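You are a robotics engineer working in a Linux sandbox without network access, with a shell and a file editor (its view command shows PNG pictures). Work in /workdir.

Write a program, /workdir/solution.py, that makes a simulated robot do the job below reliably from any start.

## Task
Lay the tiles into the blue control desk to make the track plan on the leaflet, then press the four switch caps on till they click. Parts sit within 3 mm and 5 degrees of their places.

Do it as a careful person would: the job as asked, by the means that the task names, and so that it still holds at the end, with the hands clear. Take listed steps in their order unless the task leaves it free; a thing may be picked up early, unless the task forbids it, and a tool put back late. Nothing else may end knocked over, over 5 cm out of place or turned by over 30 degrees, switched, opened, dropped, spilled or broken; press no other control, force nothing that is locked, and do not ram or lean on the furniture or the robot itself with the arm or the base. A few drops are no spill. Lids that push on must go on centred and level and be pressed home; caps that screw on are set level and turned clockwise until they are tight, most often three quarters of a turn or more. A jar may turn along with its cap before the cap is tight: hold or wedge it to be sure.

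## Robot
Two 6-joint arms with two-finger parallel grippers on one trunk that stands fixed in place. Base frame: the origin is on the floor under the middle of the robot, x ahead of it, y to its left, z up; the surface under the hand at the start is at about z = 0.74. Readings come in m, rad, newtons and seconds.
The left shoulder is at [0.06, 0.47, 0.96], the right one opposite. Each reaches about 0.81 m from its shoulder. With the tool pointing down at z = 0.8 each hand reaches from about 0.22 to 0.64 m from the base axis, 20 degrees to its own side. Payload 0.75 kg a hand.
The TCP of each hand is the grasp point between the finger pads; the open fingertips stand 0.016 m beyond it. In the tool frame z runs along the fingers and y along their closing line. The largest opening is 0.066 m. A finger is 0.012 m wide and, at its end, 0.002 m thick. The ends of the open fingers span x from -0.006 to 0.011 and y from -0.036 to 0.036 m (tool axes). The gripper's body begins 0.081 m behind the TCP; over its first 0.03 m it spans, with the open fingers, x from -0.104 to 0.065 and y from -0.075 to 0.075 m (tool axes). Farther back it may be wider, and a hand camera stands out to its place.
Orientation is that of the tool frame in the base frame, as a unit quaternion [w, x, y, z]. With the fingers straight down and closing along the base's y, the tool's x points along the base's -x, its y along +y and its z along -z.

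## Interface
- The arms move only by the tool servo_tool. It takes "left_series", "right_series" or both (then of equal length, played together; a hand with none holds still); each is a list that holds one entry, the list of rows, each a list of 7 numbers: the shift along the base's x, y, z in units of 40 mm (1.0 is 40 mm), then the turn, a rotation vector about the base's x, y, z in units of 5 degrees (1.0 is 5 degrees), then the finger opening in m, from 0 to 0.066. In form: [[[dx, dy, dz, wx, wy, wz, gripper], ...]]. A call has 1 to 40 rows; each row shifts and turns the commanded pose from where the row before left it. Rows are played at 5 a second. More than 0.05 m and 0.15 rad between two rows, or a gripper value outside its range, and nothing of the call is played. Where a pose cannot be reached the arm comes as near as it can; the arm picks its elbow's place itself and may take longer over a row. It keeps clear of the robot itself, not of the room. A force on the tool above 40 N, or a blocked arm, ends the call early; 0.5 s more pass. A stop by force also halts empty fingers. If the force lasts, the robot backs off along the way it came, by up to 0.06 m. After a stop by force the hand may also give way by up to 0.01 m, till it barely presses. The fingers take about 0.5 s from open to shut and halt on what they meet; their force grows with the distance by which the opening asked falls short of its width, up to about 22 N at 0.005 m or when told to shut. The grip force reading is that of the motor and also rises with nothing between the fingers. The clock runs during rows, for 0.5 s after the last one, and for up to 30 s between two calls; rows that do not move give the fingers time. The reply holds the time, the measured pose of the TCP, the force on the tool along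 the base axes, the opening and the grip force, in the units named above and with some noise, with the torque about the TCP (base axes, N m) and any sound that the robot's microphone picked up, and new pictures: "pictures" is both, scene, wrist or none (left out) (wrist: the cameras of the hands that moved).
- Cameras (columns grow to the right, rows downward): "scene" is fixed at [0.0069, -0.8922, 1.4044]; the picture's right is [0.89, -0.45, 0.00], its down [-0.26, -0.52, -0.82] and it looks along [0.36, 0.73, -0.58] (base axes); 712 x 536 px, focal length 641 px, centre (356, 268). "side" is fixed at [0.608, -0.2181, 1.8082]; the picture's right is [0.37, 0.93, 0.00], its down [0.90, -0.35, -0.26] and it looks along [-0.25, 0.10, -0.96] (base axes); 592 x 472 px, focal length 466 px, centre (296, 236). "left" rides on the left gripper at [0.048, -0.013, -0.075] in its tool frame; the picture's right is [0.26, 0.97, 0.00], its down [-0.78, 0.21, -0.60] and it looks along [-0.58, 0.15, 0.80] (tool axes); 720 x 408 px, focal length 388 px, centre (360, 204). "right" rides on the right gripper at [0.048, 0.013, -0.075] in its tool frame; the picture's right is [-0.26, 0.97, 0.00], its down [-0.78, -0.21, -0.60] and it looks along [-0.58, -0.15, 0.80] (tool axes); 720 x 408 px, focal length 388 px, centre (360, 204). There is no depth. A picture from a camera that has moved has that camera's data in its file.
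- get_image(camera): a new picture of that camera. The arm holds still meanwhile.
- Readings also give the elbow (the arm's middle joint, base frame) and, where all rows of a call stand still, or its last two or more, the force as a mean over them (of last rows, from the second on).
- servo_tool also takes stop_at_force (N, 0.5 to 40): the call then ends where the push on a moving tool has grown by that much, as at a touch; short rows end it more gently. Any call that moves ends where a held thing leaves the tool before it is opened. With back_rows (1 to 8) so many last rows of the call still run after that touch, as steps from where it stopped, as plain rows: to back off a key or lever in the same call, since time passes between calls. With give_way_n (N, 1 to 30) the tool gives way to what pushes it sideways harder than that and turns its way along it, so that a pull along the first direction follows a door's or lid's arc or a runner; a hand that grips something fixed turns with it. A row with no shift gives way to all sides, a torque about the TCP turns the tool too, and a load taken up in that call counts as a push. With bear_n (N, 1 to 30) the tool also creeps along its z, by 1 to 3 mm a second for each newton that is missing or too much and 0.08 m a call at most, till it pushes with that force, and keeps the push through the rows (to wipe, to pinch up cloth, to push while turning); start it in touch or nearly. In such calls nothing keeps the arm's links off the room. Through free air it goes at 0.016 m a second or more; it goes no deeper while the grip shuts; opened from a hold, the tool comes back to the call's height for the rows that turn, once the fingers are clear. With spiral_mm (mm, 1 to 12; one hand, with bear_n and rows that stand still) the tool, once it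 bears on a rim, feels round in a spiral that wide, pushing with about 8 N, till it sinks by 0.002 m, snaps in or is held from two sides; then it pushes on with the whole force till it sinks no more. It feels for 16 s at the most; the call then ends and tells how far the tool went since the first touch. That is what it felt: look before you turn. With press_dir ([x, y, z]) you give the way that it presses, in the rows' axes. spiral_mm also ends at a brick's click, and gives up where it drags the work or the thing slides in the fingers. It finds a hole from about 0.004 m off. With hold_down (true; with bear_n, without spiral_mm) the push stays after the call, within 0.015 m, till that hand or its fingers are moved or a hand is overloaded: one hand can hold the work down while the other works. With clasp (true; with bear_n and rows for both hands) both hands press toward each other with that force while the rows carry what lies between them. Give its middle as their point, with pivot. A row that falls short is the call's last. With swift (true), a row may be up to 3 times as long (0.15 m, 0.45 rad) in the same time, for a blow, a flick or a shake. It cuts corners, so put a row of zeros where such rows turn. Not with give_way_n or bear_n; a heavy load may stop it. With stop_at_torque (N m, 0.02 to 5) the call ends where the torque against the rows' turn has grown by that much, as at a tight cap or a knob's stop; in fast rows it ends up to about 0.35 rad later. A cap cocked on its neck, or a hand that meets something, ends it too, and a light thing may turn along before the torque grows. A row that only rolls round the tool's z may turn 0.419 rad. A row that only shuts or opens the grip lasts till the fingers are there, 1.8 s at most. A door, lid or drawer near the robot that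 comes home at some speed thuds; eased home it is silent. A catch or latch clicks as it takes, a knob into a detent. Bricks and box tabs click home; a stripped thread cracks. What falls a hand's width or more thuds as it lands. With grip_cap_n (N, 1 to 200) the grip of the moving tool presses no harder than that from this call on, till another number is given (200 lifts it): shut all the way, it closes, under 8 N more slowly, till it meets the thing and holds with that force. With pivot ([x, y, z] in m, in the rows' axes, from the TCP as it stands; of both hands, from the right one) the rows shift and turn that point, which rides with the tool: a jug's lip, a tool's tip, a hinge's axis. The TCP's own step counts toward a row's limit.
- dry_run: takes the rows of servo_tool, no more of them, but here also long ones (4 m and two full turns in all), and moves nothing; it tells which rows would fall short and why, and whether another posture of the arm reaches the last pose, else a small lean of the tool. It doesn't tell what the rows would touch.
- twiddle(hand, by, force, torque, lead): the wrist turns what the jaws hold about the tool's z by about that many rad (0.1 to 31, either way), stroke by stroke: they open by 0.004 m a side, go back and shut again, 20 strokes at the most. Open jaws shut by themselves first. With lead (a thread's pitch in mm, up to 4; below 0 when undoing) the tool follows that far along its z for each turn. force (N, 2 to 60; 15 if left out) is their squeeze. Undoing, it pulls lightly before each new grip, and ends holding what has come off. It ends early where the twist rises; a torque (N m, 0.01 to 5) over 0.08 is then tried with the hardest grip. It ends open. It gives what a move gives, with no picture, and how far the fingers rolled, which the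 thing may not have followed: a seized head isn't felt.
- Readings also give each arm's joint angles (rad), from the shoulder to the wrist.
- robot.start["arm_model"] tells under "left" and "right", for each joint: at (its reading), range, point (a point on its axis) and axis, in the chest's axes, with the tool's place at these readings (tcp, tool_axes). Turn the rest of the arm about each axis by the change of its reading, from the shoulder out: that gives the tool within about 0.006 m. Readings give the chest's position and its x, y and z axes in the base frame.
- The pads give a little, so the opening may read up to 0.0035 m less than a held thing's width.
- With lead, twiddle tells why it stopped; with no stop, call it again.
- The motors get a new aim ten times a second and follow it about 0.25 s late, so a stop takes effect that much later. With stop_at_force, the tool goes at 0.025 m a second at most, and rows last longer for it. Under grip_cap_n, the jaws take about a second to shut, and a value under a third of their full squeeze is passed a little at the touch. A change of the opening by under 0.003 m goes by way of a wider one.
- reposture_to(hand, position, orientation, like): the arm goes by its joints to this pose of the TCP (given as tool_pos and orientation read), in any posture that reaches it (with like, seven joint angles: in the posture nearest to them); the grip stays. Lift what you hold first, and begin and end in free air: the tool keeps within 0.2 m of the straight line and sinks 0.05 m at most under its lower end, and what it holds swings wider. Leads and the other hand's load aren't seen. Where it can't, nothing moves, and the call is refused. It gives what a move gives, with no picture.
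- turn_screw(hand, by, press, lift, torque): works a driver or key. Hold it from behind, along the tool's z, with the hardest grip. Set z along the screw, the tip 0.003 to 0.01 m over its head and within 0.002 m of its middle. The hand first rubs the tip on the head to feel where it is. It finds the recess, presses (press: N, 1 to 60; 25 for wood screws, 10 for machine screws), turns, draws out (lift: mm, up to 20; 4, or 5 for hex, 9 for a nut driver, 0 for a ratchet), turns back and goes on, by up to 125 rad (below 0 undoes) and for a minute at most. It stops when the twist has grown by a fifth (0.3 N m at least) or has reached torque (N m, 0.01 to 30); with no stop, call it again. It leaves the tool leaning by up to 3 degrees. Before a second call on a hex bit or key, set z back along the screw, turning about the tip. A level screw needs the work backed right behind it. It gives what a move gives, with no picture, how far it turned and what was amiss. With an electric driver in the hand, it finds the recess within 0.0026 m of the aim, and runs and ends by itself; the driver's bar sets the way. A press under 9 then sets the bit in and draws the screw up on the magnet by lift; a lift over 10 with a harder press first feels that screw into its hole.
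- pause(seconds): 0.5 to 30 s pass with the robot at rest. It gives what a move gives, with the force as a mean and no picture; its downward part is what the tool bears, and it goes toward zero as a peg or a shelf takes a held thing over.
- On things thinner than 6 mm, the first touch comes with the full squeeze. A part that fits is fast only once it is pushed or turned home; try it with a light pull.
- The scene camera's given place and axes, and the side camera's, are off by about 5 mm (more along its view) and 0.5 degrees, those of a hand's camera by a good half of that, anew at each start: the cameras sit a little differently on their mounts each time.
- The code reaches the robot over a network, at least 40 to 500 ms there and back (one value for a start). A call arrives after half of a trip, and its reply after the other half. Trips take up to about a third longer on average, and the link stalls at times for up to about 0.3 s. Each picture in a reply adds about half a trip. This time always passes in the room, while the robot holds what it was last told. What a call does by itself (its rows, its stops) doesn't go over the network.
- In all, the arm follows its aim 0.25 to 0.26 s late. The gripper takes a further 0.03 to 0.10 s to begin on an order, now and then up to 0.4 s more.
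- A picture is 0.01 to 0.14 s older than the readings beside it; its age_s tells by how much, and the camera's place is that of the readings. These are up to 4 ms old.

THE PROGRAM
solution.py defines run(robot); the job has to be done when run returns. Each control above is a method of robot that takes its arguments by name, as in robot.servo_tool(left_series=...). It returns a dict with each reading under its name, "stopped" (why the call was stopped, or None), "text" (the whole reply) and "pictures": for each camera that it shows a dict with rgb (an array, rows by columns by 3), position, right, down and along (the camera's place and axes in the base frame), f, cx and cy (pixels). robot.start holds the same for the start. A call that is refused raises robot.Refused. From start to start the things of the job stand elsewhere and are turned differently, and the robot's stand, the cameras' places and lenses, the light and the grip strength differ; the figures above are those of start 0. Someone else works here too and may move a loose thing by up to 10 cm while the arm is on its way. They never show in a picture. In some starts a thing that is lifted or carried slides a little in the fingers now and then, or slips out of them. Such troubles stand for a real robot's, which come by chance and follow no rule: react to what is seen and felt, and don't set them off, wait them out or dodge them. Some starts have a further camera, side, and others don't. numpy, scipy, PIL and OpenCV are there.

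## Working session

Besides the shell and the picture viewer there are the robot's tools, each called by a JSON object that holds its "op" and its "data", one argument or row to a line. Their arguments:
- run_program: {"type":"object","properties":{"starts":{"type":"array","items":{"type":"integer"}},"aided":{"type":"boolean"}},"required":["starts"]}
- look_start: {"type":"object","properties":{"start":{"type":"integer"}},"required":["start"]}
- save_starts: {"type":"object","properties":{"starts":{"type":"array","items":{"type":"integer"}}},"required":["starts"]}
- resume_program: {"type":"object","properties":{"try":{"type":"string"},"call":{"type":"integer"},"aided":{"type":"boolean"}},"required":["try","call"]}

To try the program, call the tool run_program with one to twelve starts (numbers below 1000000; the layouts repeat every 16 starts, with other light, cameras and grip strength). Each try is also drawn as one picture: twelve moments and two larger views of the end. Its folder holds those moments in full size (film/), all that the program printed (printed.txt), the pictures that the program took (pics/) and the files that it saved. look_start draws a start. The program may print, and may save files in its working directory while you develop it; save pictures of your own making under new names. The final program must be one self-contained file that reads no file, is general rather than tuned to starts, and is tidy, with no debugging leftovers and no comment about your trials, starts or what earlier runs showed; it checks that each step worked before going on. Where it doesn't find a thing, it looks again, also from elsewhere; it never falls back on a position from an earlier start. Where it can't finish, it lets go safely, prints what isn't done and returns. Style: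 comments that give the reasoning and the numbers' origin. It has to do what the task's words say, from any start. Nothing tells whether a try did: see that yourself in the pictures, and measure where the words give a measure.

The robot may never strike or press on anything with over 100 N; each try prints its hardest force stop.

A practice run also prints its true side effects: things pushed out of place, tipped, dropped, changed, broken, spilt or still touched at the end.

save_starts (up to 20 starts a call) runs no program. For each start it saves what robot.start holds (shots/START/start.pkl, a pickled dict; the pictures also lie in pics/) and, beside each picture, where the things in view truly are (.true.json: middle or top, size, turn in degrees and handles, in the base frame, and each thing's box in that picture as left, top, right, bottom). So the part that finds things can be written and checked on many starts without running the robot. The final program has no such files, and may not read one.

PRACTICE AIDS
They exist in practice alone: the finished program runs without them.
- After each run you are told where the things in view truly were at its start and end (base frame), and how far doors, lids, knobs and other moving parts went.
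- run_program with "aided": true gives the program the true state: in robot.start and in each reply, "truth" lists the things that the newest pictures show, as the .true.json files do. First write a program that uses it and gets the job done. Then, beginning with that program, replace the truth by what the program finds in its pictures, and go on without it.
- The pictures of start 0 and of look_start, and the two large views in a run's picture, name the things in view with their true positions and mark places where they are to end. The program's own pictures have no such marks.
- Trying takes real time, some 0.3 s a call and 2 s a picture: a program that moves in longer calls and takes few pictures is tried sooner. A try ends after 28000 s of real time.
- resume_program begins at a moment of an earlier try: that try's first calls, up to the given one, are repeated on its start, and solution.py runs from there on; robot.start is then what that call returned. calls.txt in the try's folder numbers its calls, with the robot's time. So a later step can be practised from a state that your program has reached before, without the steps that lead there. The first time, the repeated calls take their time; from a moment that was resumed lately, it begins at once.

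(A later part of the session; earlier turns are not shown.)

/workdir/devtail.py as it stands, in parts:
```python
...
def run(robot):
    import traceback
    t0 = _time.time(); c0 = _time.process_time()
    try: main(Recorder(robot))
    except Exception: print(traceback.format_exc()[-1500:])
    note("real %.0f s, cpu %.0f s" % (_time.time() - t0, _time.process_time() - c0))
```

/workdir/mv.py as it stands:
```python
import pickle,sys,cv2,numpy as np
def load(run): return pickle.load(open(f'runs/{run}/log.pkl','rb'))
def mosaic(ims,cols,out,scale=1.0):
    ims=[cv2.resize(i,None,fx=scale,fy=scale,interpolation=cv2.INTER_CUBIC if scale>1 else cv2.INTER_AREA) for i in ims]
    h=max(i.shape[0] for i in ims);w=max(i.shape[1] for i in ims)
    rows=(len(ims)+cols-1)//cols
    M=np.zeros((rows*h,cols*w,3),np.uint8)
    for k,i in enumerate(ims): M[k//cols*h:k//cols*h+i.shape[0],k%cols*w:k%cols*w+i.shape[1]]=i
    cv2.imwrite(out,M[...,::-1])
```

{"op": "run_program", "data": {
  "starts": [1008,1009,1010,1011,1012,1013,1014,1017,1018,1019,1020,1021]
}}

```text
start 1008: the program ran to its end; ended at 989 s after 601 calls; force stops 0; side effects: none; picture: runs/018_start1008/film.png
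truly, at the start (base frame, m): buffer stop tile middle [0.372, -0.448, 0.751], turned -139.0 degrees; platform tile middle [0.55, 0.155, 0.751], turned 4.0 degrees; curve tile middle [0.458, -0.379, 0.751], turned 88.0 degrees; engine shed tile middle [0.632, 0.145, 0.751], turned 136.0 degrees; signal tile middle [0.297, 0.02, 0.751], turned -169.0 degrees; points tile middle [0.629, -0.421, 0.751], turned -179.0 degrees; points tile middle [0.478, 0.006, 0.751], turned -49.0 degrees; mirrored points tile middle [0.253, -0.096, 0.751], turned -100.0 degrees; blank tile middle [0.456, -0.481, 0.751], turned 76.0 degrees; curve tile middle [0.307, 0.094, 0.751], turned 80.0 degrees; straight tile middle [0.403, 0.134, 0.751], turned -120.0 degrees; turntable tile middle [0.37, -0.331, 0.751], turned 12.0 degrees; black switch cap middle [0.309, -0.148, 0.748], turned -178.0 degrees; black switch cap middle [0.422, -0.556, 0.748], turned 11.0 degrees; black switch cap middle [0.577, -0.474, 0.748], turned 151.0 degrees; green switch cap middle [0.452, 0.068, 0.748], turned -103.0 degrees
truly, at the end (base frame, m): buffer stop tile middle [0.481, -0.086, 0.765], turned 90.0 degrees; platform tile middle [0.481, -0.132, 0.765], turned -90.0 degrees; curve tile middle [0.481, -0.178, 0.765], turned 0.0 degrees; engine shed tile middle [0.481, -0.224, 0.765], turned 0.0 degrees; signal tile middle [0.435, -0.086, 0.765], turned -90.0 degrees; points tile middle [0.435, -0.178, 0.765], turned 90.0 degrees; points tile middle [0.435, -0.132, 0.765], turned -90.0 degrees; mirrored points tile middle [0.435, -0.224, 0.765], turned -90.0 degrees; blank tile middle [0.389, -0.086, 0.765], turned -90.0 degrees; curve tile middle [0.389, -0.132, 0.765], turned 180.0 degrees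; straight tile middle [0.389, -0.178, 0.765], turned 90.0 degrees; turntable tile middle [0.389, -0.224, 0.765], turned -90.0 degrees; black switch cap middle [0.435, -0.178, 0.785], turned 122.0 degrees; black switch cap middle [0.435, -0.224, 0.785], turned -79.0 degrees; black switch cap middle [0.435, -0.132, 0.785], turned -103.0 degrees; green switch cap middle [0.389, -0.224, 0.786], turned -29.0 degrees
The tiles are laid and the four caps have clicked on.

start 1009: the program ran to its end; ended at 913 s after 569 calls; force stops 0; side effects: none; picture: runs/018_start1009/film.png
truly, at the start (base frame, m): buffer stop tile middle [0.256, -0.216, 0.751], turned -27.0 degrees; platform tile middle [0.432, 0.243, 0.751], turned 92.0 degrees; curve tile middle [0.423, -0.293, 0.751], turned -67.0 degrees; engine shed tile middle [0.459, 0.153, 0.751], turned -145.0 degrees; signal tile middle [0.248, -0.054, 0.751], turned -22.0 degrees; points tile middle [0.261, -0.436, 0.751], turned -129.0 degrees; points tile middle [0.592, 0.181, 0.751], turned 175.0 degrees; mirrored points tile middle [0.33, 0.065, 0.751], turned 167.0 degrees; blank tile middle [0.609, -0.448, 0.751], turned 142.0 degrees; curve tile middle [0.372, 0.171, 0.751], turned 111.0 degrees; straight tile middle [0.215, 0.17, 0.751], turned 94.0 degrees; turntable tile middle [0.343, -0.422, 0.751], turned -27.0 degrees; black switch cap middle [0.291, 0.131, 0.748], turned -17.0 degrees; black switch cap middle [0.292, -0.308, 0.748], turned -166.0 degrees; black switch cap middle [0.487, -0.285, 0.748], turned 37.0 degrees; green switch cap middle [0.419, 0.041, 0.748], turned -44.0 degrees
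truly, at the end (base frame, m): buffer stop tile middle [0.431, -0.036, 0.765], turned 90.0 degrees; platform tile middle [0.431, -0.082, 0.765], turned -90.0 degrees; curve tile middle [0.431, -0.128, 0.765], turned 0.0 degrees; engine shed tile middle [0.431, -0.174, 0.765], turned 0.0 degrees; signal tile middle [0.385, -0.036, 0.765], turned -90.0 degrees; points tile middle [0.385, -0.082, 0.765], turned -90.0 degrees; points tile middle [0.385, -0.128, 0.765], turned 90.0 degrees; mirrored points tile middle [0.385, -0.174, 0.765], turned -90.0 degrees; blank tile middle [0.339, -0.036, 0.765], turned 0.0 degrees; curve tile middle [0.339, -0.082, 0.765], turned -180.0 degrees; straight tile middle [0.339, -0.128, 0.765], turned -90.0 degrees; turntable tile middle [0.339, -0.174, 0.765], turned -90.0 degrees; black switch cap middle [0.385, -0.174, 0.785], turned -166.0 degrees; black switch cap middle [0.385, -0.082, 0.785], turned -17.0 degrees; black switch cap middle [0.385, -0.128, 0.785], turned -56.0 degrees; green switch cap middle [0.339, -0.174, 0.785], turned -134.0 degrees
The tiles are laid and the four caps have clicked on.

start 1010: the program ran to its end; ended at 1124 s after 625 calls; force stops 0; side effects: none; picture: runs/018_start1010/film.png
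truly, at the start (base frame, m): buffer stop tile middle [0.261, -0.117, 0.751], turned -1.0 degrees; platform tile middle [0.438, 0.123, 0.751], turned -105.0 degrees; curve tile middle [0.489, -0.474, 0.751], turned 137.0 degrees; engine shed tile middle [0.619, 0.217, 0.751], turned 149.0 degrees; signal tile middle [0.285, 0.021, 0.751], turned 122.0 degrees; points tile middle [0.533, -0.279, 0.751], turned 26.0 degrees; points tile middle [0.445, 0.191, 0.751], turned -176.0 degrees; mirrored points tile middle [0.358, -0.226, 0.751], turned 119.0 degrees; blank tile middle [0.64, -0.342, 0.751], turned 76.0 degrees; curve tile middle [0.493, 0.258, 0.751], turned 85.0 degrees; straight tile middle [0.352, 0.175, 0.751], turned 81.0 degrees; turntable tile middle [0.256, -0.287, 0.751], turned 166.0 degrees; black switch cap middle [0.296, 0.126, 0.748], turned -90.0 degrees; black switch cap middle [0.349, -0.321, 0.748], turned -178.0 degrees; black switch cap middle [0.483, -0.336, 0.748], turned -92.0 degrees; green switch cap middle [0.548, -0.093, 0.748], turned 124.0 degrees
truly, at the end (base frame, m): buffer stop tile middle [0.481, 0.014, 0.765], turned 90.0 degrees; platform tile middle [0.482, -0.032, 0.765], turned -90.0 degrees; curve tile middle [0.482, -0.079, 0.765], turned 0.0 degrees; engine shed tile middle [0.482, -0.125, 0.765], turned 0.0 degrees; signal tile middle [0.436, 0.013, 0.765], turned -90.0 degrees; points tile middle [0.435, -0.032, 0.765], turned -90.0 degrees; points tile middle [0.436, -0.078, 0.765], turned 90.0 degrees; mirrored points tile middle [0.435, -0.125, 0.765], turned -90.0 degrees; blank tile middle [0.389, 0.013, 0.765], turned 0.0 degrees; curve tile middle [0.39, -0.032, 0.765], turned 180.0 degrees; straight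 tile middle [0.389, -0.078, 0.765], turned 90.0 degrees; turntable tile middle [0.39, -0.124, 0.765], turned -90.0 degrees; black switch cap middle [0.436, -0.124, 0.785], turned -59.0 degrees; black switch cap middle [0.436, -0.032, 0.785], turned 77.0 degrees; black switch cap middle [0.436, -0.078, 0.785], turned -125.0 degrees; green switch cap middle [0.39, -0.124, 0.785], turned -11.0 degrees
The tiles are laid and the four caps have clicked on.

start 1011: the program ran to its end; ended at 1167 s after 605 calls; force stops 0; side effects: none; picture: runs/018_start1011/film.png
truly, at the start (base frame, m): buffer stop tile middle [0.464, -0.281, 0.751], turned -115.0 degrees; platform tile middle [0.456, 0.181, 0.751], turned -66.0 degrees; curve tile middle [0.301, -0.246, 0.751], turned 96.0 degrees; engine shed tile middle [0.534, 0.196, 0.751], turned -179.0 degrees; signal tile middle [0.263, 0.077, 0.751], turned -152.0 degrees; points tile middle [0.529, -0.163, 0.751], turned 95.0 degrees; points tile middle [0.487, 0.297, 0.751], turned 135.0 degrees; mirrored points tile middle [0.274, 0.231, 0.751], turned 161.0 degrees; blank tile middle [0.387, -0.205, 0.751], turned 85.0 degrees; curve tile middle [0.604, 0.269, 0.751], turned -104.0 degrees; straight tile middle [0.355, 0.149, 0.751], turned 7.0 degrees; turntable tile middle [0.28, -0.061, 0.751], turned -173.0 degrees; black switch cap middle [0.661, 0.291, 0.748], turned -168.0 degrees; black switch cap middle [0.372, -0.284, 0.748], turned -49.0 degrees; black switch cap middle [0.592, -0.315, 0.748], turned -10.0 degrees; green switch cap middle [0.379, 0.237, 0.748], turned -125.0 degrees
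truly, at the end (base frame, m): buffer stop tile middle [0.481, 0.064, 0.765], turned 90.0 degrees; platform tile middle [0.481, 0.018, 0.765], turned -90.0 degrees; curve tile middle [0.481, -0.028, 0.765], turned 0.0 degrees; engine shed tile middle [0.481, -0.074, 0.765], turned 0.0 degrees; signal tile middle [0.435, 0.064, 0.765], turned -90.0 degrees; points tile middle [0.435, -0.028, 0.765], turned 90.0 degrees; points tile middle [0.435, 0.018, 0.765], turned -90.0 degrees; mirrored points tile middle [0.435, -0.074, 0.765], turned -90.0 degrees; blank tile middle [0.389, 0.064, 0.765], turned -90.0 degrees; curve tile middle [0.389, 0.018, 0.765], turned 180.0 degrees; straight tile middle [0.389, -0.028, 0.765], turned 90.0 degrees; turntable tile middle [0.389, -0.074, 0.765], turned -90.0 degrees; black switch cap middle [0.435, -0.074, 0.785], turned 140.0 degrees; black switch cap middle [0.435, 0.018, 0.785], turned 85.0 degrees; black switch cap middle [0.435, -0.028, 0.785], turned 48.0 degrees; green switch cap middle [0.389, -0.074, 0.785], turned 25.0 degrees
The tiles are laid and the four caps have clicked on.

start 1012: the program ran to its end; ended at 928 s after 592 calls; force stops 0; side effects: none; picture: runs/018_start1012/film.png
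truly, at the start (base frame, m): buffer stop tile middle [0.323, -0.251, 0.751], turned 179.0 degrees; platform tile middle [0.679, 0.233, 0.751], turned -128.0 degrees; curve tile middle [0.455, -0.239, 0.751], turned 29.0 degrees; engine shed tile middle [0.402, 0.211, 0.751], turned -84.0 degrees; signal tile middle [0.29, 0.095, 0.751], turned -179.0 degrees; points tile middle [0.467, -0.35, 0.751], turned -30.0 degrees; points tile middle [0.44, 0.125, 0.751], turned -21.0 degrees; mirrored points tile middle [0.235, -0.175, 0.751], turned -128.0 degrees; blank tile middle [0.217, -0.3, 0.751], turned -87.0 degrees; curve tile middle [0.477, 0.224, 0.751], turned 101.0 degrees; straight tile middle [0.255, 0.176, 0.751], turned -180.0 degrees; turntable tile middle [0.376, -0.354, 0.751], turned 10.0 degrees; black switch cap middle [0.617, 0.194, 0.748], turned 95.0 degrees; black switch cap middle [0.384, -0.232, 0.748], turned -175.0 degrees; black switch cap middle [0.537, -0.361, 0.748], turned -150.0 degrees; green switch cap middle [0.291, 0.234, 0.748], turned 14.0 degrees
truly, at the end (base frame, m): buffer stop tile middle [0.431, 0.014, 0.765], turned 90.0 degrees; platform tile middle [0.431, -0.032, 0.765], turned -90.0 degrees; curve tile middle [0.431, -0.078, 0.765], turned 0.0 degrees; engine shed tile middle [0.431, -0.124, 0.765], turned 0.0 degrees; signal tile middle [0.385, 0.014, 0.765], turned -90.0 degrees; points tile middle [0.385, -0.078, 0.765], turned 90.0 degrees; points tile middle [0.385, -0.032, 0.765], turned -90.0 degrees; mirrored points tile middle [0.385, -0.124, 0.765], turned -90.0 degrees; blank tile middle [0.339, 0.014, 0.765], turned 90.0 degrees; curve tile middle [0.339, -0.032, 0.765], turned -180.0 degrees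; straight tile middle [0.339, -0.078, 0.765], turned -90.0 degrees; turntable tile middle [0.339, -0.124, 0.765], turned -90.0 degrees; black switch cap middle [0.385, -0.124, 0.785], turned 65.0 degrees; black switch cap middle [0.385, -0.032, 0.785], turned 20.0 degrees; black switch cap middle [0.385, -0.078, 0.785], turned 102.0 degrees; green switch cap middle [0.339, -0.124, 0.785], turned 85.0 degrees
The tiles are laid and the four caps have clicked on.

start 1013: the program ran to its end; ended at 979 s after 613 calls; force stops 0; side effects: none; picture: runs/018_start1013/film.png
truly, at the start (base frame, m): buffer stop tile middle [0.557, -0.469, 0.751], turned -15.0 degrees; platform tile middle [0.549, 0.213, 0.751], turned -23.0 degrees; curve tile middle [0.549, -0.548, 0.751], turned -90.0 degrees; engine shed tile middle [0.423, 0.211, 0.751], turned -25.0 degrees; signal tile middle [0.321, -0.1, 0.751], turned -105.0 degrees; points tile middle [0.467, -0.377, 0.751], turned -89.0 degrees; points tile middle [0.546, 0.061, 0.751], turned 119.0 degrees; mirrored points tile middle [0.334, -0.181, 0.751], turned -63.0 degrees; blank tile middle [0.676, -0.44, 0.751], turned 16.0 degrees; curve tile middle [0.409, 0.123, 0.751], turned -114.0 degrees; straight tile middle [0.285, -0.021, 0.751], turned -86.0 degrees; turntable tile middle [0.556, -0.291, 0.751], turned 16.0 degrees; black switch cap middle [0.486, 0.044, 0.748], turned -127.0 degrees; black switch cap middle [0.329, -0.247, 0.748], turned 159.0 degrees; black switch cap middle [0.42, -0.443, 0.748], turned -13.0 degrees; green switch cap middle [0.554, 0.123, 0.748], turned -125.0 degrees
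truly, at the end (base frame, m): buffer stop tile middle [0.531, -0.036, 0.765], turned 90.0 degrees; platform tile middle [0.531, -0.082, 0.765], turned -90.0 degrees; curve tile middle [0.531, -0.128, 0.765], turned 0.0 degrees; engine shed tile middle [0.531, -0.174, 0.765], turned 0.0 degrees; signal tile middle [0.485, -0.036, 0.765], turned -90.0 degrees; points tile middle [0.485, -0.082, 0.765], turned -90.0 degrees; points tile middle [0.485, -0.128, 0.765], turned 90.0 degrees; mirrored points tile middle [0.485, -0.174, 0.765], turned -90.0 degrees; blank tile middle [0.439, -0.036, 0.765], turned 0.0 degrees; curve tile middle [0.439, -0.082, 0.765], turned 180.0 degrees; straight tile middle [0.439, -0.128, 0.765], turned -90.0 degrees; turntable tile middle [0.439, -0.174, 0.765], turned -90.0 degrees; black switch cap middle [0.485, -0.174, 0.785], turned -57.0 degrees; black switch cap middle [0.485, -0.128, 0.785], turned 145.0 degrees; black switch cap middle [0.485, -0.082, 0.785], turned 107.0 degrees; green switch cap middle [0.439, -0.174, 0.785], turned -51.0 degrees
The tiles are laid and the four caps have clicked on.

start 1014: the program ran to its end; ended at 1252 s after 646 calls; force stops 0; side effects: none; picture: runs/018_start1014/film.png
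truly, at the start (base frame, m): buffer stop tile middle [0.447, -0.209, 0.751], turned 167.0 degrees; platform tile middle [0.544, 0.099, 0.751], turned -20.0 degrees; curve tile middle [0.328, -0.096, 0.751], turned -91.0 degrees; engine shed tile middle [0.315, 0.194, 0.751], turned 120.0 degrees; signal tile middle [0.306, 0.016, 0.751], turned -165.0 degrees; points tile middle [0.583, -0.216, 0.751], turned -109.0 degrees; points tile middle [0.582, 0.239, 0.751], turned 176.0 degrees; mirrored points tile middle [0.288, -0.298, 0.751], turned -27.0 degrees; blank tile middle [0.342, -0.402, 0.751], turned -66.0 degrees; curve tile middle [0.486, 0.182, 0.751], turned -90.0 degrees; straight tile middle [0.442, 0.268, 0.751], turned -1.0 degrees; turntable tile middle [0.605, -0.314, 0.751], turned -18.0 degrees; black switch cap middle [0.72, 0.284, 0.748], turned 2.0 degrees; black switch cap middle [0.635, -0.375, 0.748], turned -117.0 degrees; black switch cap middle [0.605, -0.046, 0.748], turned 7.0 degrees; green switch cap middle [0.446, 0.089, 0.748], turned 156.0 degrees
truly, at the end (base frame, m): buffer stop tile middle [0.531, 0.014, 0.765], turned 90.0 degrees; platform tile middle [0.531, -0.032, 0.765], turned -90.0 degrees; curve tile middle [0.531, -0.078, 0.765], turned 0.0 degrees; engine shed tile middle [0.531, -0.124, 0.765], turned 0.0 degrees; signal tile middle [0.485, 0.014, 0.765], turned -90.0 degrees; points tile middle [0.485, -0.032, 0.765], turned -90.0 degrees; points tile middle [0.485, -0.078, 0.765], turned 90.0 degrees; mirrored points tile middle [0.485, -0.124, 0.765], turned -90.0 degrees; blank tile middle [0.439, 0.014, 0.765], turned 0.0 degrees; curve tile middle [0.439, -0.032, 0.765], turned -180.0 degrees;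 straight tile middle [0.439, -0.078, 0.765], turned 90.0 degrees; turntable tile middle [0.439, -0.124, 0.765], turned -90.0 degrees; black switch cap middle [0.485, -0.078, 0.785], turned -30.0 degrees; black switch cap middle [0.485, -0.032, 0.785], turned -12.0 degrees; black switch cap middle [0.485, -0.124, 0.785], turned 53.0 degrees; green switch cap middle [0.439, -0.124, 0.786], turned -161.0 degrees
The tiles are laid and the four caps have clicked on.

start 1017: the program ran to its end; ended at 1096 s after 567 calls; force stops 0; side effects: none; picture: runs/018_start1017/film.png
truly, at the start (base frame, m): buffer stop tile middle [0.245, -0.199, 0.751], turned -151.0 degrees; platform tile middle [0.423, 0.0, 0.751], turned -176.0 degrees; curve tile middle [0.486, -0.528, 0.751], turned -14.0 degrees; engine shed tile middle [0.459, 0.082, 0.751], turned -72.0 degrees; signal tile middle [0.233, 0.022, 0.751], turned -169.0 degrees; points tile middle [0.301, -0.468, 0.751], turned -126.0 degrees; points tile middle [0.425, 0.162, 0.751], turned 1.0 degrees; mirrored points tile middle [0.389, -0.406, 0.751], turned 81.0 degrees; blank tile middle [0.412, -0.322, 0.751], turned -63.0 degrees; curve tile middle [0.251, -0.129, 0.751], turned -87.0 degrees; straight tile middle [0.327, 0.105, 0.751], turned 18.0 degrees; turntable tile middle [0.334, -0.331, 0.751], turned -36.0 degrees; black switch cap middle [0.502, -0.041, 0.748], turned -20.0 degrees; black switch cap middle [0.459, -0.466, 0.748], turned -103.0 degrees; black switch cap middle [0.198, -0.274, 0.748], turned -58.0 degrees; green switch cap middle [0.392, 0.095, 0.748], turned -86.0 degrees
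truly, at the end (base frame, m): buffer stop tile middle [0.431, -0.086, 0.765], turned 90.0 degrees; platform tile middle [0.431, -0.132, 0.765], turned -90.0 degrees; curve tile middle [0.339, -0.132, 0.765], turned -180.0 degrees; engine shed tile middle [0.431, -0.224, 0.765], turned 0.0 degrees; signal tile middle [0.385, -0.086, 0.765], turned -90.0 degrees; points tile middle [0.385, -0.132, 0.765], turned -90.0 degrees; points tile middle [0.385, -0.178, 0.765], turned 90.0 degrees; mirrored points tile middle [0.385, -0.224, 0.765], turned -90.0 degrees; blank tile middle [0.339, -0.086, 0.765], turned 90.0 degrees; curve tile middle [0.431, -0.178, 0.765], turned 0.0 degrees; straight tile middle [0.339, -0.178, 0.765], turned 90.0 degrees; turntable tile middle [0.339, -0.224, 0.765], turned -90.0 degrees; black switch cap middle [0.385, -0.178, 0.785], turned -50.0 degrees; black switch cap middle [0.385, -0.132, 0.785], turned 107.0 degrees; black switch cap middle [0.385, -0.224, 0.785], turned 92.0 degrees; green switch cap middle [0.339, -0.224, 0.785], turned -160.0 degrees
The tiles are laid and the four caps have clicked on.

start 1018: the program ran to its end; ended at 1114 s after 639 calls; force stops 0; side effects: none; picture: runs/018_start1018/film.png
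truly, at the start (base frame, m): buffer stop tile middle [0.377, -0.394, 0.751], turned -155.0 degrees; platform tile middle [0.463, 0.128, 0.751], turned -139.0 degrees; curve tile middle [0.329, -0.484, 0.751], turned 68.0 degrees; engine shed tile middle [0.673, 0.24, 0.751], turned -93.0 degrees; signal tile middle [0.294, -0.107, 0.751], turned 169.0 degrees; points tile middle [0.252, -0.274, 0.751], turned -41.0 degrees; points tile middle [0.617, 0.169, 0.751], turned -128.0 degrees; mirrored points tile middle [0.389, -0.287, 0.751], turned 80.0 degrees; blank tile middle [0.5, -0.273, 0.751], turned -33.0 degrees; curve tile middle [0.292, 0.131, 0.751], turned 104.0 degrees; straight tile middle [0.365, 0.046, 0.751], turned 0.0 degrees; turntable tile middle [0.303, -0.187, 0.751], turned -172.0 degrees; black switch cap middle [0.371, 0.105, 0.748], turned -96.0 degrees; black switch cap middle [0.627, -0.408, 0.748], turned -7.0 degrees; black switch cap middle [0.473, -0.565, 0.748], turned -81.0 degrees; green switch cap middle [0.55, 0.12, 0.748], turned -99.0 degrees
truly, at the end (base frame, m): buffer stop tile middle [0.481, -0.036, 0.765], turned 90.0 degrees; platform tile middle [0.481, -0.082, 0.765], turned -90.0 degrees; curve tile middle [0.481, -0.128, 0.765], turned 0.0 degrees; engine shed tile middle [0.481, -0.174, 0.765], turned 0.0 degrees; signal tile middle [0.435, -0.036, 0.765], turned -90.0 degrees; points tile middle [0.435, -0.081, 0.765], turned -90.0 degrees; points tile middle [0.435, -0.128, 0.765], turned 90.0 degrees; mirrored points tile middle [0.435, -0.174, 0.765], turned -90.0 degrees; blank tile middle [0.389, -0.036, 0.765], turned -90.0 degrees; curve tile middle [0.389, -0.082, 0.765], turned 180.0 degrees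; straight tile middle [0.389, -0.128, 0.765], turned 90.0 degrees; turntable tile middle [0.389, -0.174, 0.765], turned -90.0 degrees; black switch cap middle [0.435, -0.128, 0.785], turned -96.0 degrees; black switch cap middle [0.435, -0.174, 0.785], turned 8.0 degrees; black switch cap middle [0.435, -0.082, 0.785], turned 7.0 degrees; green switch cap middle [0.389, -0.174, 0.785], turned -170.0 degrees
The tiles are laid and the four caps have clicked on.

start 1019: the program ran to its end; ended at 987 s after 614 calls; force stops 0; side effects: none; picture: runs/018_start1019/film.png
truly, at the start (base frame, m): buffer stop tile middle [0.257, -0.264, 0.751], turned 11.0 degrees; platform tile middle [0.493, 0.051, 0.751], turned 105.0 degrees; curve tile middle [0.443, -0.386, 0.751], turned 87.0 degrees; engine shed tile middle [0.467, 0.184, 0.751], turned -119.0 degrees; signal tile middle [0.278, -0.093, 0.751], turned 175.0 degrees; points tile middle [0.512, -0.553, 0.751], turned 3.0 degrees; points tile middle [0.652, 0.219, 0.751], turned -124.0 degrees; mirrored points tile middle [0.282, -0.165, 0.751], turned -115.0 degrees; blank tile middle [0.58, -0.413, 0.751], turned -99.0 degrees; curve tile middle [0.362, 0.19, 0.751], turned 64.0 degrees; straight tile middle [0.347, 0.075, 0.751], turned -38.0 degrees; turntable tile middle [0.457, -0.459, 0.751], turned 52.0 degrees; black switch cap middle [0.621, 0.123, 0.748], turned -15.0 degrees; black switch cap middle [0.618, -0.473, 0.748], turned -93.0 degrees; black switch cap middle [0.553, -0.152, 0.748], turned 3.0 degrees; green switch cap middle [0.41, 0.083, 0.748], turned 13.0 degrees
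truly, at the end (base frame, m): buffer stop tile middle [0.481, -0.036, 0.765], turned 90.0 degrees; platform tile middle [0.481, -0.082, 0.765], turned -90.0 degrees; curve tile middle [0.481, -0.128, 0.765], turned 0.0 degrees; engine shed tile middle [0.481, -0.174, 0.765], turned 0.0 degrees; signal tile middle [0.435, -0.036, 0.765], turned -90.0 degrees; points tile middle [0.435, -0.082, 0.765], turned -90.0 degrees; points tile middle [0.435, -0.128, 0.765], turned 90.0 degrees; mirrored points tile middle [0.435, -0.174, 0.765], turned -90.0 degrees; blank tile middle [0.389, -0.036, 0.765], turned 0.0 degrees; curve tile middle [0.389, -0.081, 0.765], turned 180.0 degrees; straight tile middle [0.389, -0.128, 0.765], turned 90.0 degrees; turntable tile middle [0.389, -0.174, 0.765], turned -90.0 degrees; black switch cap middle [0.435, -0.174, 0.785], turned -104.0 degrees; black switch cap middle [0.435, -0.128, 0.785], turned 86.0 degrees; black switch cap middle [0.435, -0.082, 0.786], turned 62.0 degrees; green switch cap middle [0.389, -0.174, 0.785], turned 132.0 degrees
The tiles are laid and the four caps have clicked on.

start 1020: the program ran to its end; ended at 998 s after 599 calls; force stops 0; side effects: none; picture: runs/018_start1020/film.png
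truly, at the start (base frame, m): buffer stop tile middle [0.626, -0.327, 0.751], turned -157.0 degrees; platform tile middle [0.374, 0.161, 0.751], turned 163.0 degrees; curve tile middle [0.269, -0.276, 0.751], turned 94.0 degrees; engine shed tile middle [0.519, 0.204, 0.751], turned -177.0 degrees; signal tile middle [0.239, 0.035, 0.751], turned 177.0 degrees; points tile middle [0.471, -0.298, 0.751], turned 71.0 degrees; points tile middle [0.689, 0.318, 0.751], turned -58.0 degrees; mirrored points tile middle [0.31, 0.255, 0.751], turned 168.0 degrees; blank tile middle [0.336, -0.202, 0.751], turned -82.0 degrees; curve tile middle [0.483, 0.308, 0.751], turned 20.0 degrees; straight tile middle [0.264, 0.125, 0.751], turned 109.0 degrees; turntable tile middle [0.397, -0.397, 0.751], turned 39.0 degrees; black switch cap middle [0.436, 0.245, 0.748], turned -81.0 degrees; black switch cap middle [0.449, -0.173, 0.748], turned -85.0 degrees; black switch cap middle [0.546, -0.282, 0.748], turned -126.0 degrees; green switch cap middle [0.553, 0.024, 0.748], turned -164.0 degrees
truly, at the end (base frame, m): buffer stop tile middle [0.481, 0.064, 0.765], turned 90.0 degrees; platform tile middle [0.481, 0.018, 0.765], turned -90.0 degrees; curve tile middle [0.481, -0.028, 0.765], turned 0.0 degrees; engine shed tile middle [0.481, -0.074, 0.765], turned 0.0 degrees; signal tile middle [0.435, 0.064, 0.765], turned -90.0 degrees; points tile middle [0.435, 0.018, 0.765], turned -90.0 degrees; points tile middle [0.435, -0.028, 0.765], turned 90.0 degrees; mirrored points tile middle [0.435, -0.074, 0.765], turned -90.0 degrees; blank tile middle [0.389, 0.064, 0.765], turned 180.0 degrees; curve tile middle [0.389, 0.018, 0.765], turned 180.0 degrees; straight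 tile middle [0.389, -0.028, 0.765], turned -90.0 degrees; turntable tile middle [0.389, -0.074, 0.765], turned -90.0 degrees; black switch cap middle [0.435, 0.018, 0.785], turned -52.0 degrees; black switch cap middle [0.435, -0.028, 0.785], turned -40.0 degrees; black switch cap middle [0.435, -0.074, 0.785], turned -97.0 degrees; green switch cap middle [0.389, -0.074, 0.785], turned 136.0 degrees
The tiles are laid and the four caps have clicked on.

start 1021: the program ran to its end; ended at 1091 s after 633 calls; force stops 0; side effects: none; picture: runs/018_start1021/film.png
truly, at the start (base frame, m): buffer stop tile middle [0.385, -0.25, 0.751], turned -107.0 degrees; platform tile middle [0.361, 0.115, 0.751], turned -134.0 degrees; curve tile middle [0.291, -0.231, 0.751], turned 177.0 degrees; engine shed tile middle [0.456, 0.243, 0.751], turned 59.0 degrees; signal tile middle [0.233, 0.006, 0.751], turned 31.0 degrees; points tile middle [0.465, -0.255, 0.751], turned -79.0 degrees; points tile middle [0.483, 0.099, 0.751], turned -1.0 degrees; mirrored points tile middle [0.223, -0.091, 0.751], turned 70.0 degrees; blank tile middle [0.669, -0.35, 0.751], turned -144.0 degrees; curve tile middle [0.561, 0.223, 0.751], turned -131.0 degrees; straight tile middle [0.312, 0.2, 0.751], turned -139.0 degrees; turntable tile middle [0.351, -0.376, 0.751], turned 102.0 degrees; black switch cap middle [0.264, 0.134, 0.748], turned 112.0 degrees; black switch cap middle [0.609, -0.325, 0.748], turned 173.0 degrees; black switch cap middle [0.435, -0.341, 0.748], turned 79.0 degrees; green switch cap middle [0.379, 0.198, 0.748], turned 55.0 degrees
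truly, at the end (base frame, m): buffer stop tile middle [0.431, 0.014, 0.765], turned 90.0 degrees; platform tile middle [0.431, -0.032, 0.765], turned -90.0 degrees; curve tile middle [0.431, -0.078, 0.765], turned 0.0 degrees; engine shed tile middle [0.431, -0.124, 0.765], turned 0.0 degrees; signal tile middle [0.385, 0.014, 0.765], turned -90.0 degrees; points tile middle [0.385, -0.032, 0.765], turned -90.0 degrees; points tile middle [0.385, -0.078, 0.765], turned 90.0 degrees; mirrored points tile middle [0.385, -0.124, 0.765], turned -90.0 degrees; blank tile middle [0.339, 0.014, 0.765], turned 180.0 degrees; curve tile middle [0.339, -0.032, 0.765], turned 180.0 degrees; straight tile middle [0.339, -0.078, 0.765], turned -90.0 degrees; turntable tile middle [0.339, -0.124, 0.765], turned -90.0 degrees; black switch cap middle [0.385, -0.124, 0.785], turned -6.0 degrees; black switch cap middle [0.385, -0.078, 0.785], turned -22.0 degrees; black switch cap middle [0.385, -0.032, 0.785], turned 140.0 degrees; green switch cap middle [0.339, -0.124, 0.785], turned -50.0 degrees
The tiles are laid and the four caps have clicked on.
```

```bash
cd /workdir; cat sm.sh ev.sh; ./sm.sh 018 | head -80
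```

```text
#!/bin/bash
# sm.sh RUN: unusual events
for d in runs/$1_start*; do echo "--- $d $(tail -1 $d/dbg.txt) relays $(grep -c '== step.* [1-9]$' $d/dbg.txt) rubs $(grep -c RUB $d/dbg.txt) snaps $(grep -c snap $d/dbg.txt)"; grep -E '!!|HALTED|AMISS|width ([0-9]|1[0-5]|[23][0-9]|4[0-2]|4[6-9]|[56][0-9])\.|measure.* None' $d/dbg.txt | grep -v "None \['heard: snap'\]" | cut -c1-${3:-210} | head -${2:-8}; done
#!/bin/bash
# ev.sh RUN_startN [from call] [lines] [width]: the story
awk -v a=${2:-0} '{n=substr($1,2)+0} n>=a' runs/$1/dbg.txt | grep -E '== step|DROP|TUMBLED|HALTED|AMISS|!!|width|plan |lowered|measure.* None' | sed -E 's/ +/ /g; s/like [0-9]+ grip//; s/ gap 0.0085//' | cut -c1-${4:-130} | head -${3:-40}
--- runs/018_start1008 c601 p117 989s real 1182 s, cpu 35 s relays 8 rubs 0 snaps 4
--- runs/018_start1009 c569 p109 913s real 1132 s, cpu 32 s relays 6 rubs 0 snaps 4
--- runs/018_start1010 c625 p119 1123s real 1346 s, cpu 41 s relays 13 rubs 0 snaps 4
c168 p40 350s   measure signal 0.00 1.00 None [0.041, 0.041, 0.656] [ 0. -0.  0.] [0. 0. 0.]
c296 p60 582s   measure blank 0.83 0.79 None [0.067, 0.078, 0.905] [-0.2 -0.3  1.3] [0.1 0.2 0.2]
c296 p60 582s   measure blank 0.84 0.79 None [0.067, 0.078, 0.905] [-0.2 -0.3  1.3] [0.1 0.2 0.2]
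c306 p62 597s   measure blank 0.83 0.80 None [0.075, 0.077, 0.907] [-0.7 -0.2  0.4] [-1.  -0.4  0.1]
c306 p62 597s   measure blank 0.83 0.80 None [0.075, 0.077, 0.907] [-0.6 -0.2  0.4] [-1.  -0.4  0.1]
c316 p64 612s   measure blank 0.86 0.79 None [0.077, 0.082, 0.906] [-1.1 -0.2  0.5] [-0.9 -0.5 -0. ]
c316 p64 612s   measure blank 0.87 0.79 None [0.077, 0.082, 0.906] [-1.1 -0.2  0.4] [-0.9 -0.5 -0. ]
c326 p66 627s   measure blank 0.81 0.79 None [0.066, 0.078, 0.904] [ 0.9 -0.2  1.6] [-0.5  0.1  0.1]
--- runs/018_start1011 c605 p116 1167s real 1372 s, cpu 36 s relays 6 rubs 0 snaps 4
--- runs/018_start1012 c592 p110 928s real 1120 s, cpu 32 s relays 6 rubs 0 snaps 4
c206 p47 379s   !! stopped in row 9 (left hand): the held thing left the tool; the commanded pose is now the measured one []
c206 p47 379s HALTED 0.0 [440.8 111.3 844.3]
--- runs/018_start1013 c613 p118 979s real 1197 s, cpu 33 s relays 8 rubs 0 snaps 4
--- runs/018_start1014 c646 p123 1252s real 1461 s, cpu 35 s relays 9 rubs 0 snaps 4
--- runs/018_start1017 c567 p109 1096s real 1287 s, cpu 35 s relays 7 rubs 0 snaps 4
c190 p47 423s   measure points 0.06 1.00 None [0.027, 0.027, 0.582] [-4.6 -1.   0.8] [ 0.   0.1 12.8]
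--- runs/018_start1018 c639 p122 1114s real 1314 s, cpu 36 s relays 11 rubs 0 snaps 4
c329 p69 621s   measure blank 0.94 0.79 None [0.093, 0.095, 0.929] [-0.2 -0.7  2.4] [-0.1  0.3  0.1]
c329 p69 621s   measure blank 0.94 0.79 None [0.093, 0.095, 0.929] [-0.2 -0.7  2.4] [-0.1  0.3  0.1]
c340 p71 636s   measure blank 0.94 0.78 None [0.096, 0.096, 0.93] [-0.2 -0.   2.3] [-0.2  0.1 -0.1]
c340 p71 636s   measure blank 0.94 0.78 None [0.096, 0.096, 0.93] [-0.2 -0.   2.3] [-0.2  0.1 -0.1]
--- runs/018_start1019 c614 p115 987s real 1207 s, cpu 32 s relays 9 rubs 0 snaps 4
c51 p20 141s   !! None ["right hand out of reach, approached as far as the arm can: row 2 (row 2: the arm would meet the robot's body; short by 0.004 m and 0.0 rad)"]
c51 p20 141s HALTED 0.0619 [ 257.3 -258.1  770.2]
--- runs/018_start1020 c599 p115 998s real 1209 s, cpu 34 s relays 7 rubs 0 snaps 4
--- runs/018_start1021 c633 p120 1091s real 1322 s, cpu 38 s relays 10 rubs 0 snaps 4
c176 p44 363s   measure signal 0.04 1.00 None [0.03, 0.03, 0.568] [ 1.2 -0.   0.9] [-0.   0.  -1.1]
c321 p67 614s   measure blank 0.86 0.76 None [0.071, 0.071, 0.833] [ 1.7 -0.1  0.9] [-0.  -0.8  0.1]
c321 p67 614s   measure blank 0.85 0.76 None [0.071, 0.071, 0.833] [ 1.7 -0.1  0.9] [-0.  -0.8  0.1]
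c333 p69 629s   measure blank 0.87 0.76 None [0.071, 0.071, 0.843] [-0.3 -0.1  1.5] [ 0.  -1.3  0. ]
c333 p69 629s   measure blank 0.89 0.77 None [0.071, 0.071, 0.843] [-0.3 -0.1  1.5] [ 0.  -1.3  0. ]
c345 p71 645s   measure blank 0.91 0.74 None [0.08, 0.08, 0.835] [ 1.9 -0.1  4.1] [-0.4 -3.2  0.6]
c345 p71 645s   measure blank 0.91 0.74 None [0.08, 0.08, 0.834] [ 1.9 -0.1  4.1] [-0.5 -3.3  0.6]
```

View /workdir/runs/018_start1008/film.png

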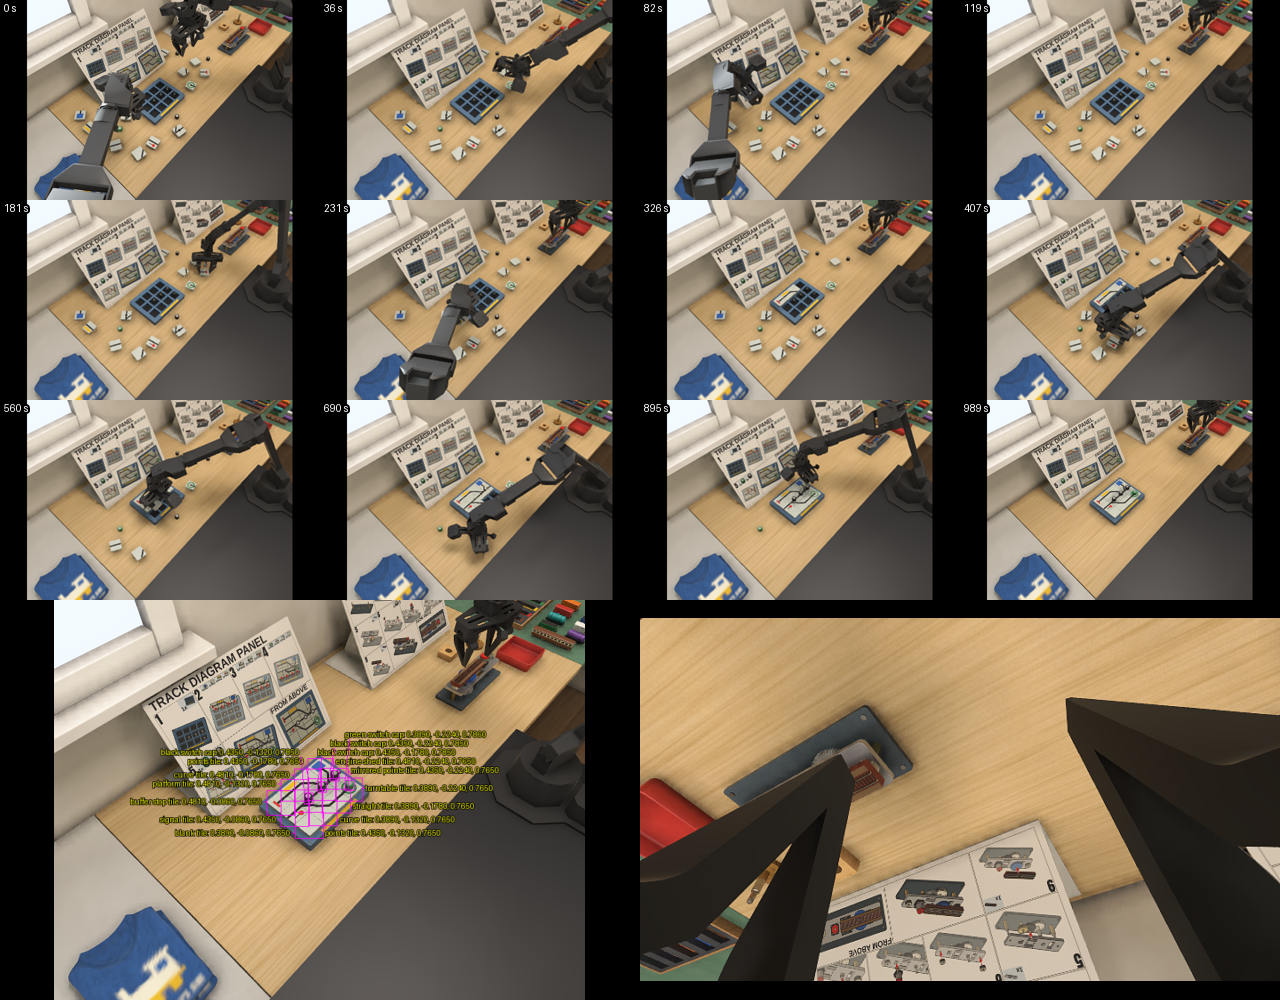

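```bash
cd /workdir && ./ev.sh 018_start1010 285 60 150; grep -h -B12 -A8 "PRESS" runs/018_start1008/dbg.txt | tail -32 | cut -c1-170
```

```text
c286 p58 561s == step blank 0
c286 p58 561s plan blank right  2 tilt 10 part tilt 0 total 0.95 direct 0.95
c295 p59 581s width 44.2 [ 0.2 -0.6 1.2] [-0.2 0.2 0.1]
c296 p60 582s measure blank 0.83 0.79 None [0.067, 0.078, 0.905] [-0.2 -0.3 1.3] [0.1 0.2 0.2]
c296 p60 582s measure blank 0.84 0.79 None [0.067, 0.078, 0.905] [-0.2 -0.3 1.3] [0.1 0.2 0.2]
c298 p60 586s == step blank 1
c298 p60 586s plan blank right  2 tilt 10 part tilt 0 total 1.18 direct 1.18
c305 p61 596s width 44.2 [0.6 0.1 0.4] [ 0.8 -0.4 0.2]
c306 p62 597s measure blank 0.83 0.80 None [0.075, 0.077, 0.907] [-0.7 -0.2 0.4] [-1. -0.4 0.1]
c306 p62 597s measure blank 0.83 0.80 None [0.075, 0.077, 0.907] [-0.6 -0.2 0.4] [-1. -0.4 0.1]
c308 p62 601s == step blank 2
c308 p62 601s plan blank right  2 tilt 10 part tilt 0 total 1.17 direct 1.17
c315 p63 611s width 44.2 [1. 1.5 0.7] [ 0.5 -0.3 1. ]
c316 p64 612s measure blank 0.86 0.79 None [0.077, 0.082, 0.906] [-1.1 -0.2 0.5] [-0.9 -0.5 -0. ]
c316 p64 612s measure blank 0.87 0.79 None [0.077, 0.082, 0.906] [-1.1 -0.2 0.4] [-0.9 -0.5 -0. ]
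c318 p64 616s == step blank 3
c318 p64 616s plan blank right  2 tilt 10 part tilt 0 total 1.17 direct 1.17
c325 p65 626s width 44.2 [-1.1 0.7 1.9] [0.4 0. 0.2]
c326 p66 627s measure blank 0.81 0.79 None [0.066, 0.078, 0.904] [ 0.9 -0.2 1.6] [-0.5 0.1 0.1]
c326 p66 627s measure blank 0.81 0.79 None [0.066, 0.078, 0.905] [ 0.9 -0.2 1.7] [-0.5 0.1 0.1]
c328 p66 630s == step blank 4
c328 p66 630s plan blank right  0 tilt -20 part tilt 0 total 1.34 direct 1.27
c336 p67 648s width 44.2 [1.4 1.4 3.6] [ 0.6 -0.3 -0.8]
c337 p68 649s measure blank 0.83 0.78 None [0.064, 0.078, 0.903] [0.7 0.3 3.8] [ 0.7 -0.1 -0.4]
c337 p68 649s measure blank 0.82 0.77 None [0.064, 0.078, 0.903] [0.7 0.3 3.8] [ 0.6 -0.1 -0.4]
c339 p68 652s == step blank 5
c339 p68 652s plan blank right  3 tilt -25 part tilt 0 total 1.46 direct 1.42
c347 p69 665s width 44.2 [ 0.1 -1.1 1.2] [-0.2 0.1 0.4]
c348 p70 666s measure blank 0.81 0.77 None [0.063, 0.08, 0.906] [0.5 0.1 1. ] [-0.4 0.5 -0.2]
c348 p70 666s measure blank 0.80 0.77 None [0.063, 0.08, 0.906] [0.5 0.1 1. ] [-0.5 0.5 -0.2]
c350 p70 669s == step blank 6
c350 p70 669s plan blank right  1 tilt 10 part tilt 0 total 1.27 direct 1.27
c358 p71 687s width 44.2 [-0. -0.9 1.4] [-0.8 0.4 -0.1]
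c359 p72 688s measure blank 0.89 0.79 None [0.065, 0.077, 0.905] [-0.4 -0.4 0.8] [ 0.4 -0.6 -0.5]
c359 p72 688s measure blank 0.89 0.79 None [0.065, 0.077, 0.905] [-0.4 -0.4 0.8] [ 0.4 -0.6 -0.5]
c361 p72 691s == step blank 7
c361 p72 691s plan blank right  1 tilt 5 part tilt 0 total 1.46 direct 1.30
c368 p73 702s width 44.2 [-0.1 0.7 0.5] [ 0.7 -0.7 0.5]
c378 p75 722s lowered: short 1.0 left 7.3 [ 1.1 -0.3 8.3] [-0.1 0.6 -0.1]
c383 p76 729s == step curve 0
c383 p76 729s plan curve left  7 tilt 10 part tilt 0 total 1.56 direct 1.56
c392 p77 749s width 44.2 [ 0.9 -1. -0.2] [ 0.1 -0.1 -0.6]
c401 p79 763s lowered: short 9.0 left -1.5 [-0.2 -0.4 7.5] [0.1 0. 0.3]
c406 p80 770s == step straight 0
c406 p80 770s plan straight left  4 tilt 20 part tilt 0 total 1.94 direct 1.94
c414 p81 782s width 44.2 [-0.3 -1.9 -0.7] [ 0.5 0. -0.1]
c427 p84 800s lowered: short 2.3 left 0.1 [ 0.9 -0.1 2.4] [0.2 0. 0.1]
c432 p85 807s == step turntable 0
c432 p85 807s plan turntable right  6 tilt 5 part tilt 0 total 1.49 direct 1.49
c441 p86 825s width 44.4 [-0.3 -0.8 0.5] [-0.7 -0.3 -0. ]
c454 p88 844s lowered: short 9.0 left -0.3 [0.1 0.1 8.7] [-0.8 -0.8 -0.2]
c465 p92 865s == step black cap 0
c465 p92 865s plan black cap right  0 tilt 5 part tilt 0 total 0.01 direct 0.01
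c465 p92 865s plan black cap right  0 tilt 5 part tilt 0 total 0.01 direct 0.01
c465 p92 865s plan black cap left  0 tilt 15 part tilt 0 total 0.34 direct 0.34
c473 p93 877s width 18.9 [ 1.8 -1.1 1.4] [ 0.3 -0.7 -0.5]
c482 p95 892s lowered: short 2.5 left -0.1 [ 0.5 -0. 2.4] [-0.7 -0.2 0.3]
c487 p96 899s == step black cap 1
c487 p96 899s plan black cap right  0 tilt 5 part tilt 0 total 0.01 direct 0.01
c495 p97 912s !! None ['heard: snap']
c550 p107 901s   PRESS 11 [-0.3  0.4 -0.1] load 10.3
c555 p108 906s   desk 1.00 907 [ 0.8  0.1 -0.3] [-0.2 -0.2 -0.1] anchor [ 0.5  0.1 -0.6] [-0.2  0.  -0. ]
c555 p108 906s   measure black cap 1.00 1.00 ok [0.031, 0.198, 0.887] [ 0.9 -0.1 -0.7] [0.3 0.3 0. ]
c555 p108 906s == step green cap 0
c555 p108 906s plan green cap right like 15 grip 0 tilt 30 part tilt 0 total 1.48 direct 1.48 gap 0.0085
c555 p108 906s travel right [443.   60.8 803.2] room 20
c556 p108 912s   arrived [-5.5 -1.3  5.3] [-1.  -1.4 -0.4]
c557 p109 913s   measure green cap 1.00 1.00 ok [0.031, 0.198, 0.887] [ 2.4 -0.7 -1.6] [ 0. -0.  0.]
c559 p109 915s   nudge [ 1.6 -0.9 -6.1] shift [ 1.6 -0.8 -6. ] left [-1.3 -0.5 -0.2] slack [-2.5 11.6 -7.   2.5 -3.9 -2. ] load -0.9
--
c579 p112 946s   desk 0.95 278 [-0.3  0.3  0.2] [-0.2 -0.2 -0.1] anchor [0.  0.5 0.3] [-0.2  0.3 -0. ]
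c579 p112 946s   measure green cap 1.00 1.00 ok [0.031, 0.198, 0.887] [-0.3 -0.3  0.9] [-0.1 -0.1 -0. ]
c579 p112 946s == step green cap 1
c579 p112 946s plan green cap right like 10 grip 0 tilt 5 part tilt 0 total 0.01 direct 0.01 gap 0.0085
c579 p112 946s travel right [ 389.6 -231.4  842.3] room 20
c580 p112 952s   arrived [1.4 3.4 1.8] [-2.  -0.8 -0.5]
c581 p113 953s   measure green cap 1.00 1.00 ok [0.031, 0.198, 0.887] [ 0.1 -0.4 -0.7] [0.  0.1 0. ]
c584 p113 957s   nudge [-0.2  0.2 -3.4] shift [-0.2  0.1 -3.6] left [ 0.5 -0.   1.9] slack [ 2.5 15.6  4.9  1.6 -4.   2. ] load -0.1
c585 p113 958s   nudge [-0.1 -0.4 -3.7] shift [ 0.4 -2.5 -4.3] left [1.1 0.5 0.1] slack [-2.5 16.   7.   0.6 -4.  -2. ] load 0.8
c586 p113 959s   nudge [ 0.5  0.1 -3.7] shift [ 0.5  0.1 -3.7] left [0.6 0.  0.8] slack [-2.5 14.5  5.   0.7 -4.  -2. ] load -0.5
c587 p113 960s   nudge [ 0.1 -0.3 -3.5] shift [-0.6 -0.9 -4.4] left [-0.  -0.5 -1. ] slack [-2.5 16.   7.  -1.6 -4.  -2. ] load 1.5
c588 p113 961s   nudge [-0.  -0.4 -4. ] shift [-0.  -0.4 -4. ] left [-0.2 -0.4 -3.8] slack [-2.5 16.   7.   0.6 -2.4 -2. ] load 7.6
c588 p113 961s   PRESS 7 [0.2 0.4 0.7] load 7.6
c589 p113 962s   PRESS 11 [0.3 0.5 0.7] load 10.0
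c594 p114 967s   desk 1.00 991 [ 0.6 -0.3 -1. ] [ 0.1 -0.3  0.1] anchor [ 0.6  0.1 -0.7] [-0.1 -0.   0. ]
c594 p114 967s   measure green cap 1.00 1.00 ok [0.031, 0.198, 0.887] [0.8 0.  0.5] [-0.   0.3 -0. ]
c594 p114 967s travel right [ 432.1 -147.8  915.1] room 20
c595 p114 970s   arrived [-3.5 -2.3  1.4] [-0.2 -0.2 -0.5]
c596 p115 970s   survey 1.00 864 [-0.5  0.2  0.6] [ 0.2  0.1 -0.1]
c596 p115 970s   desk 1.00 865 [-0.   0.  -0.1] [ 0.1  0.1 -0. ] anchor [ 0.1  0.4 -0.1] [ 0.1  0.1 -0.1]
c596 p115 970s   measure buffer stop 1.00 1.00 ok [0.032, 0.19, 0.88] [ 0.1  0.2 -0. ] [ 0.2 -0.3  0.2]
c596 p115 970s   measure platform 0.99 1.00 ok [0.036, 0.255, 0.883] [-0.1  0.   0.1] [0.2 0.4 0.4]
```

```bash
cd /workdir && cat pm.py; python3 - <<'EOF'
import subprocess,cv2,numpy as np
ims=[]
for r,p in (('018_start1010',62),('018_start1018',69),('018_start1021',67),('018_start1021',71)):
    subprocess.run(['python3','pm.py',r,str(p)]); ims.append(cv2.imread('v/m.png')[:408,:720])
cv2.imwrite('v/m2.png',np.vstack([np.hstack(ims[:2]),np.hstack(ims[2:])]))
EOF
```

```text
import sys,glob,cv2
from mv import mosaic
def picfiles(run):
    fs=[f for f in glob.glob(f'/workdir/runs/{run}/pics/*.png' if '_' in run else f'/workdir/runs/{run}*/pics/*.png') if int(f.split('/')[-1].split('_')[0])>0]
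    return sorted(fs,key=lambda f:int(f.split('/')[-1].split('_')[0]))
def pic(run,n):
    im=cv2.imread(picfiles(run)[int(n)-1])[...,::-1].copy(); cv2.putText(im,str(n),(5,20),0,0.7,(255,0,255),2); return im
if __name__=='__main__':
    run=sys.argv[1]; ns=sys.argv[2:]
    mosaic([pic(run,n) for n in ns],min(len(ns),2) if len(ns)<=6 else 3,'v/m.png',1.0 if len(ns)<=6 else 0.66)
```

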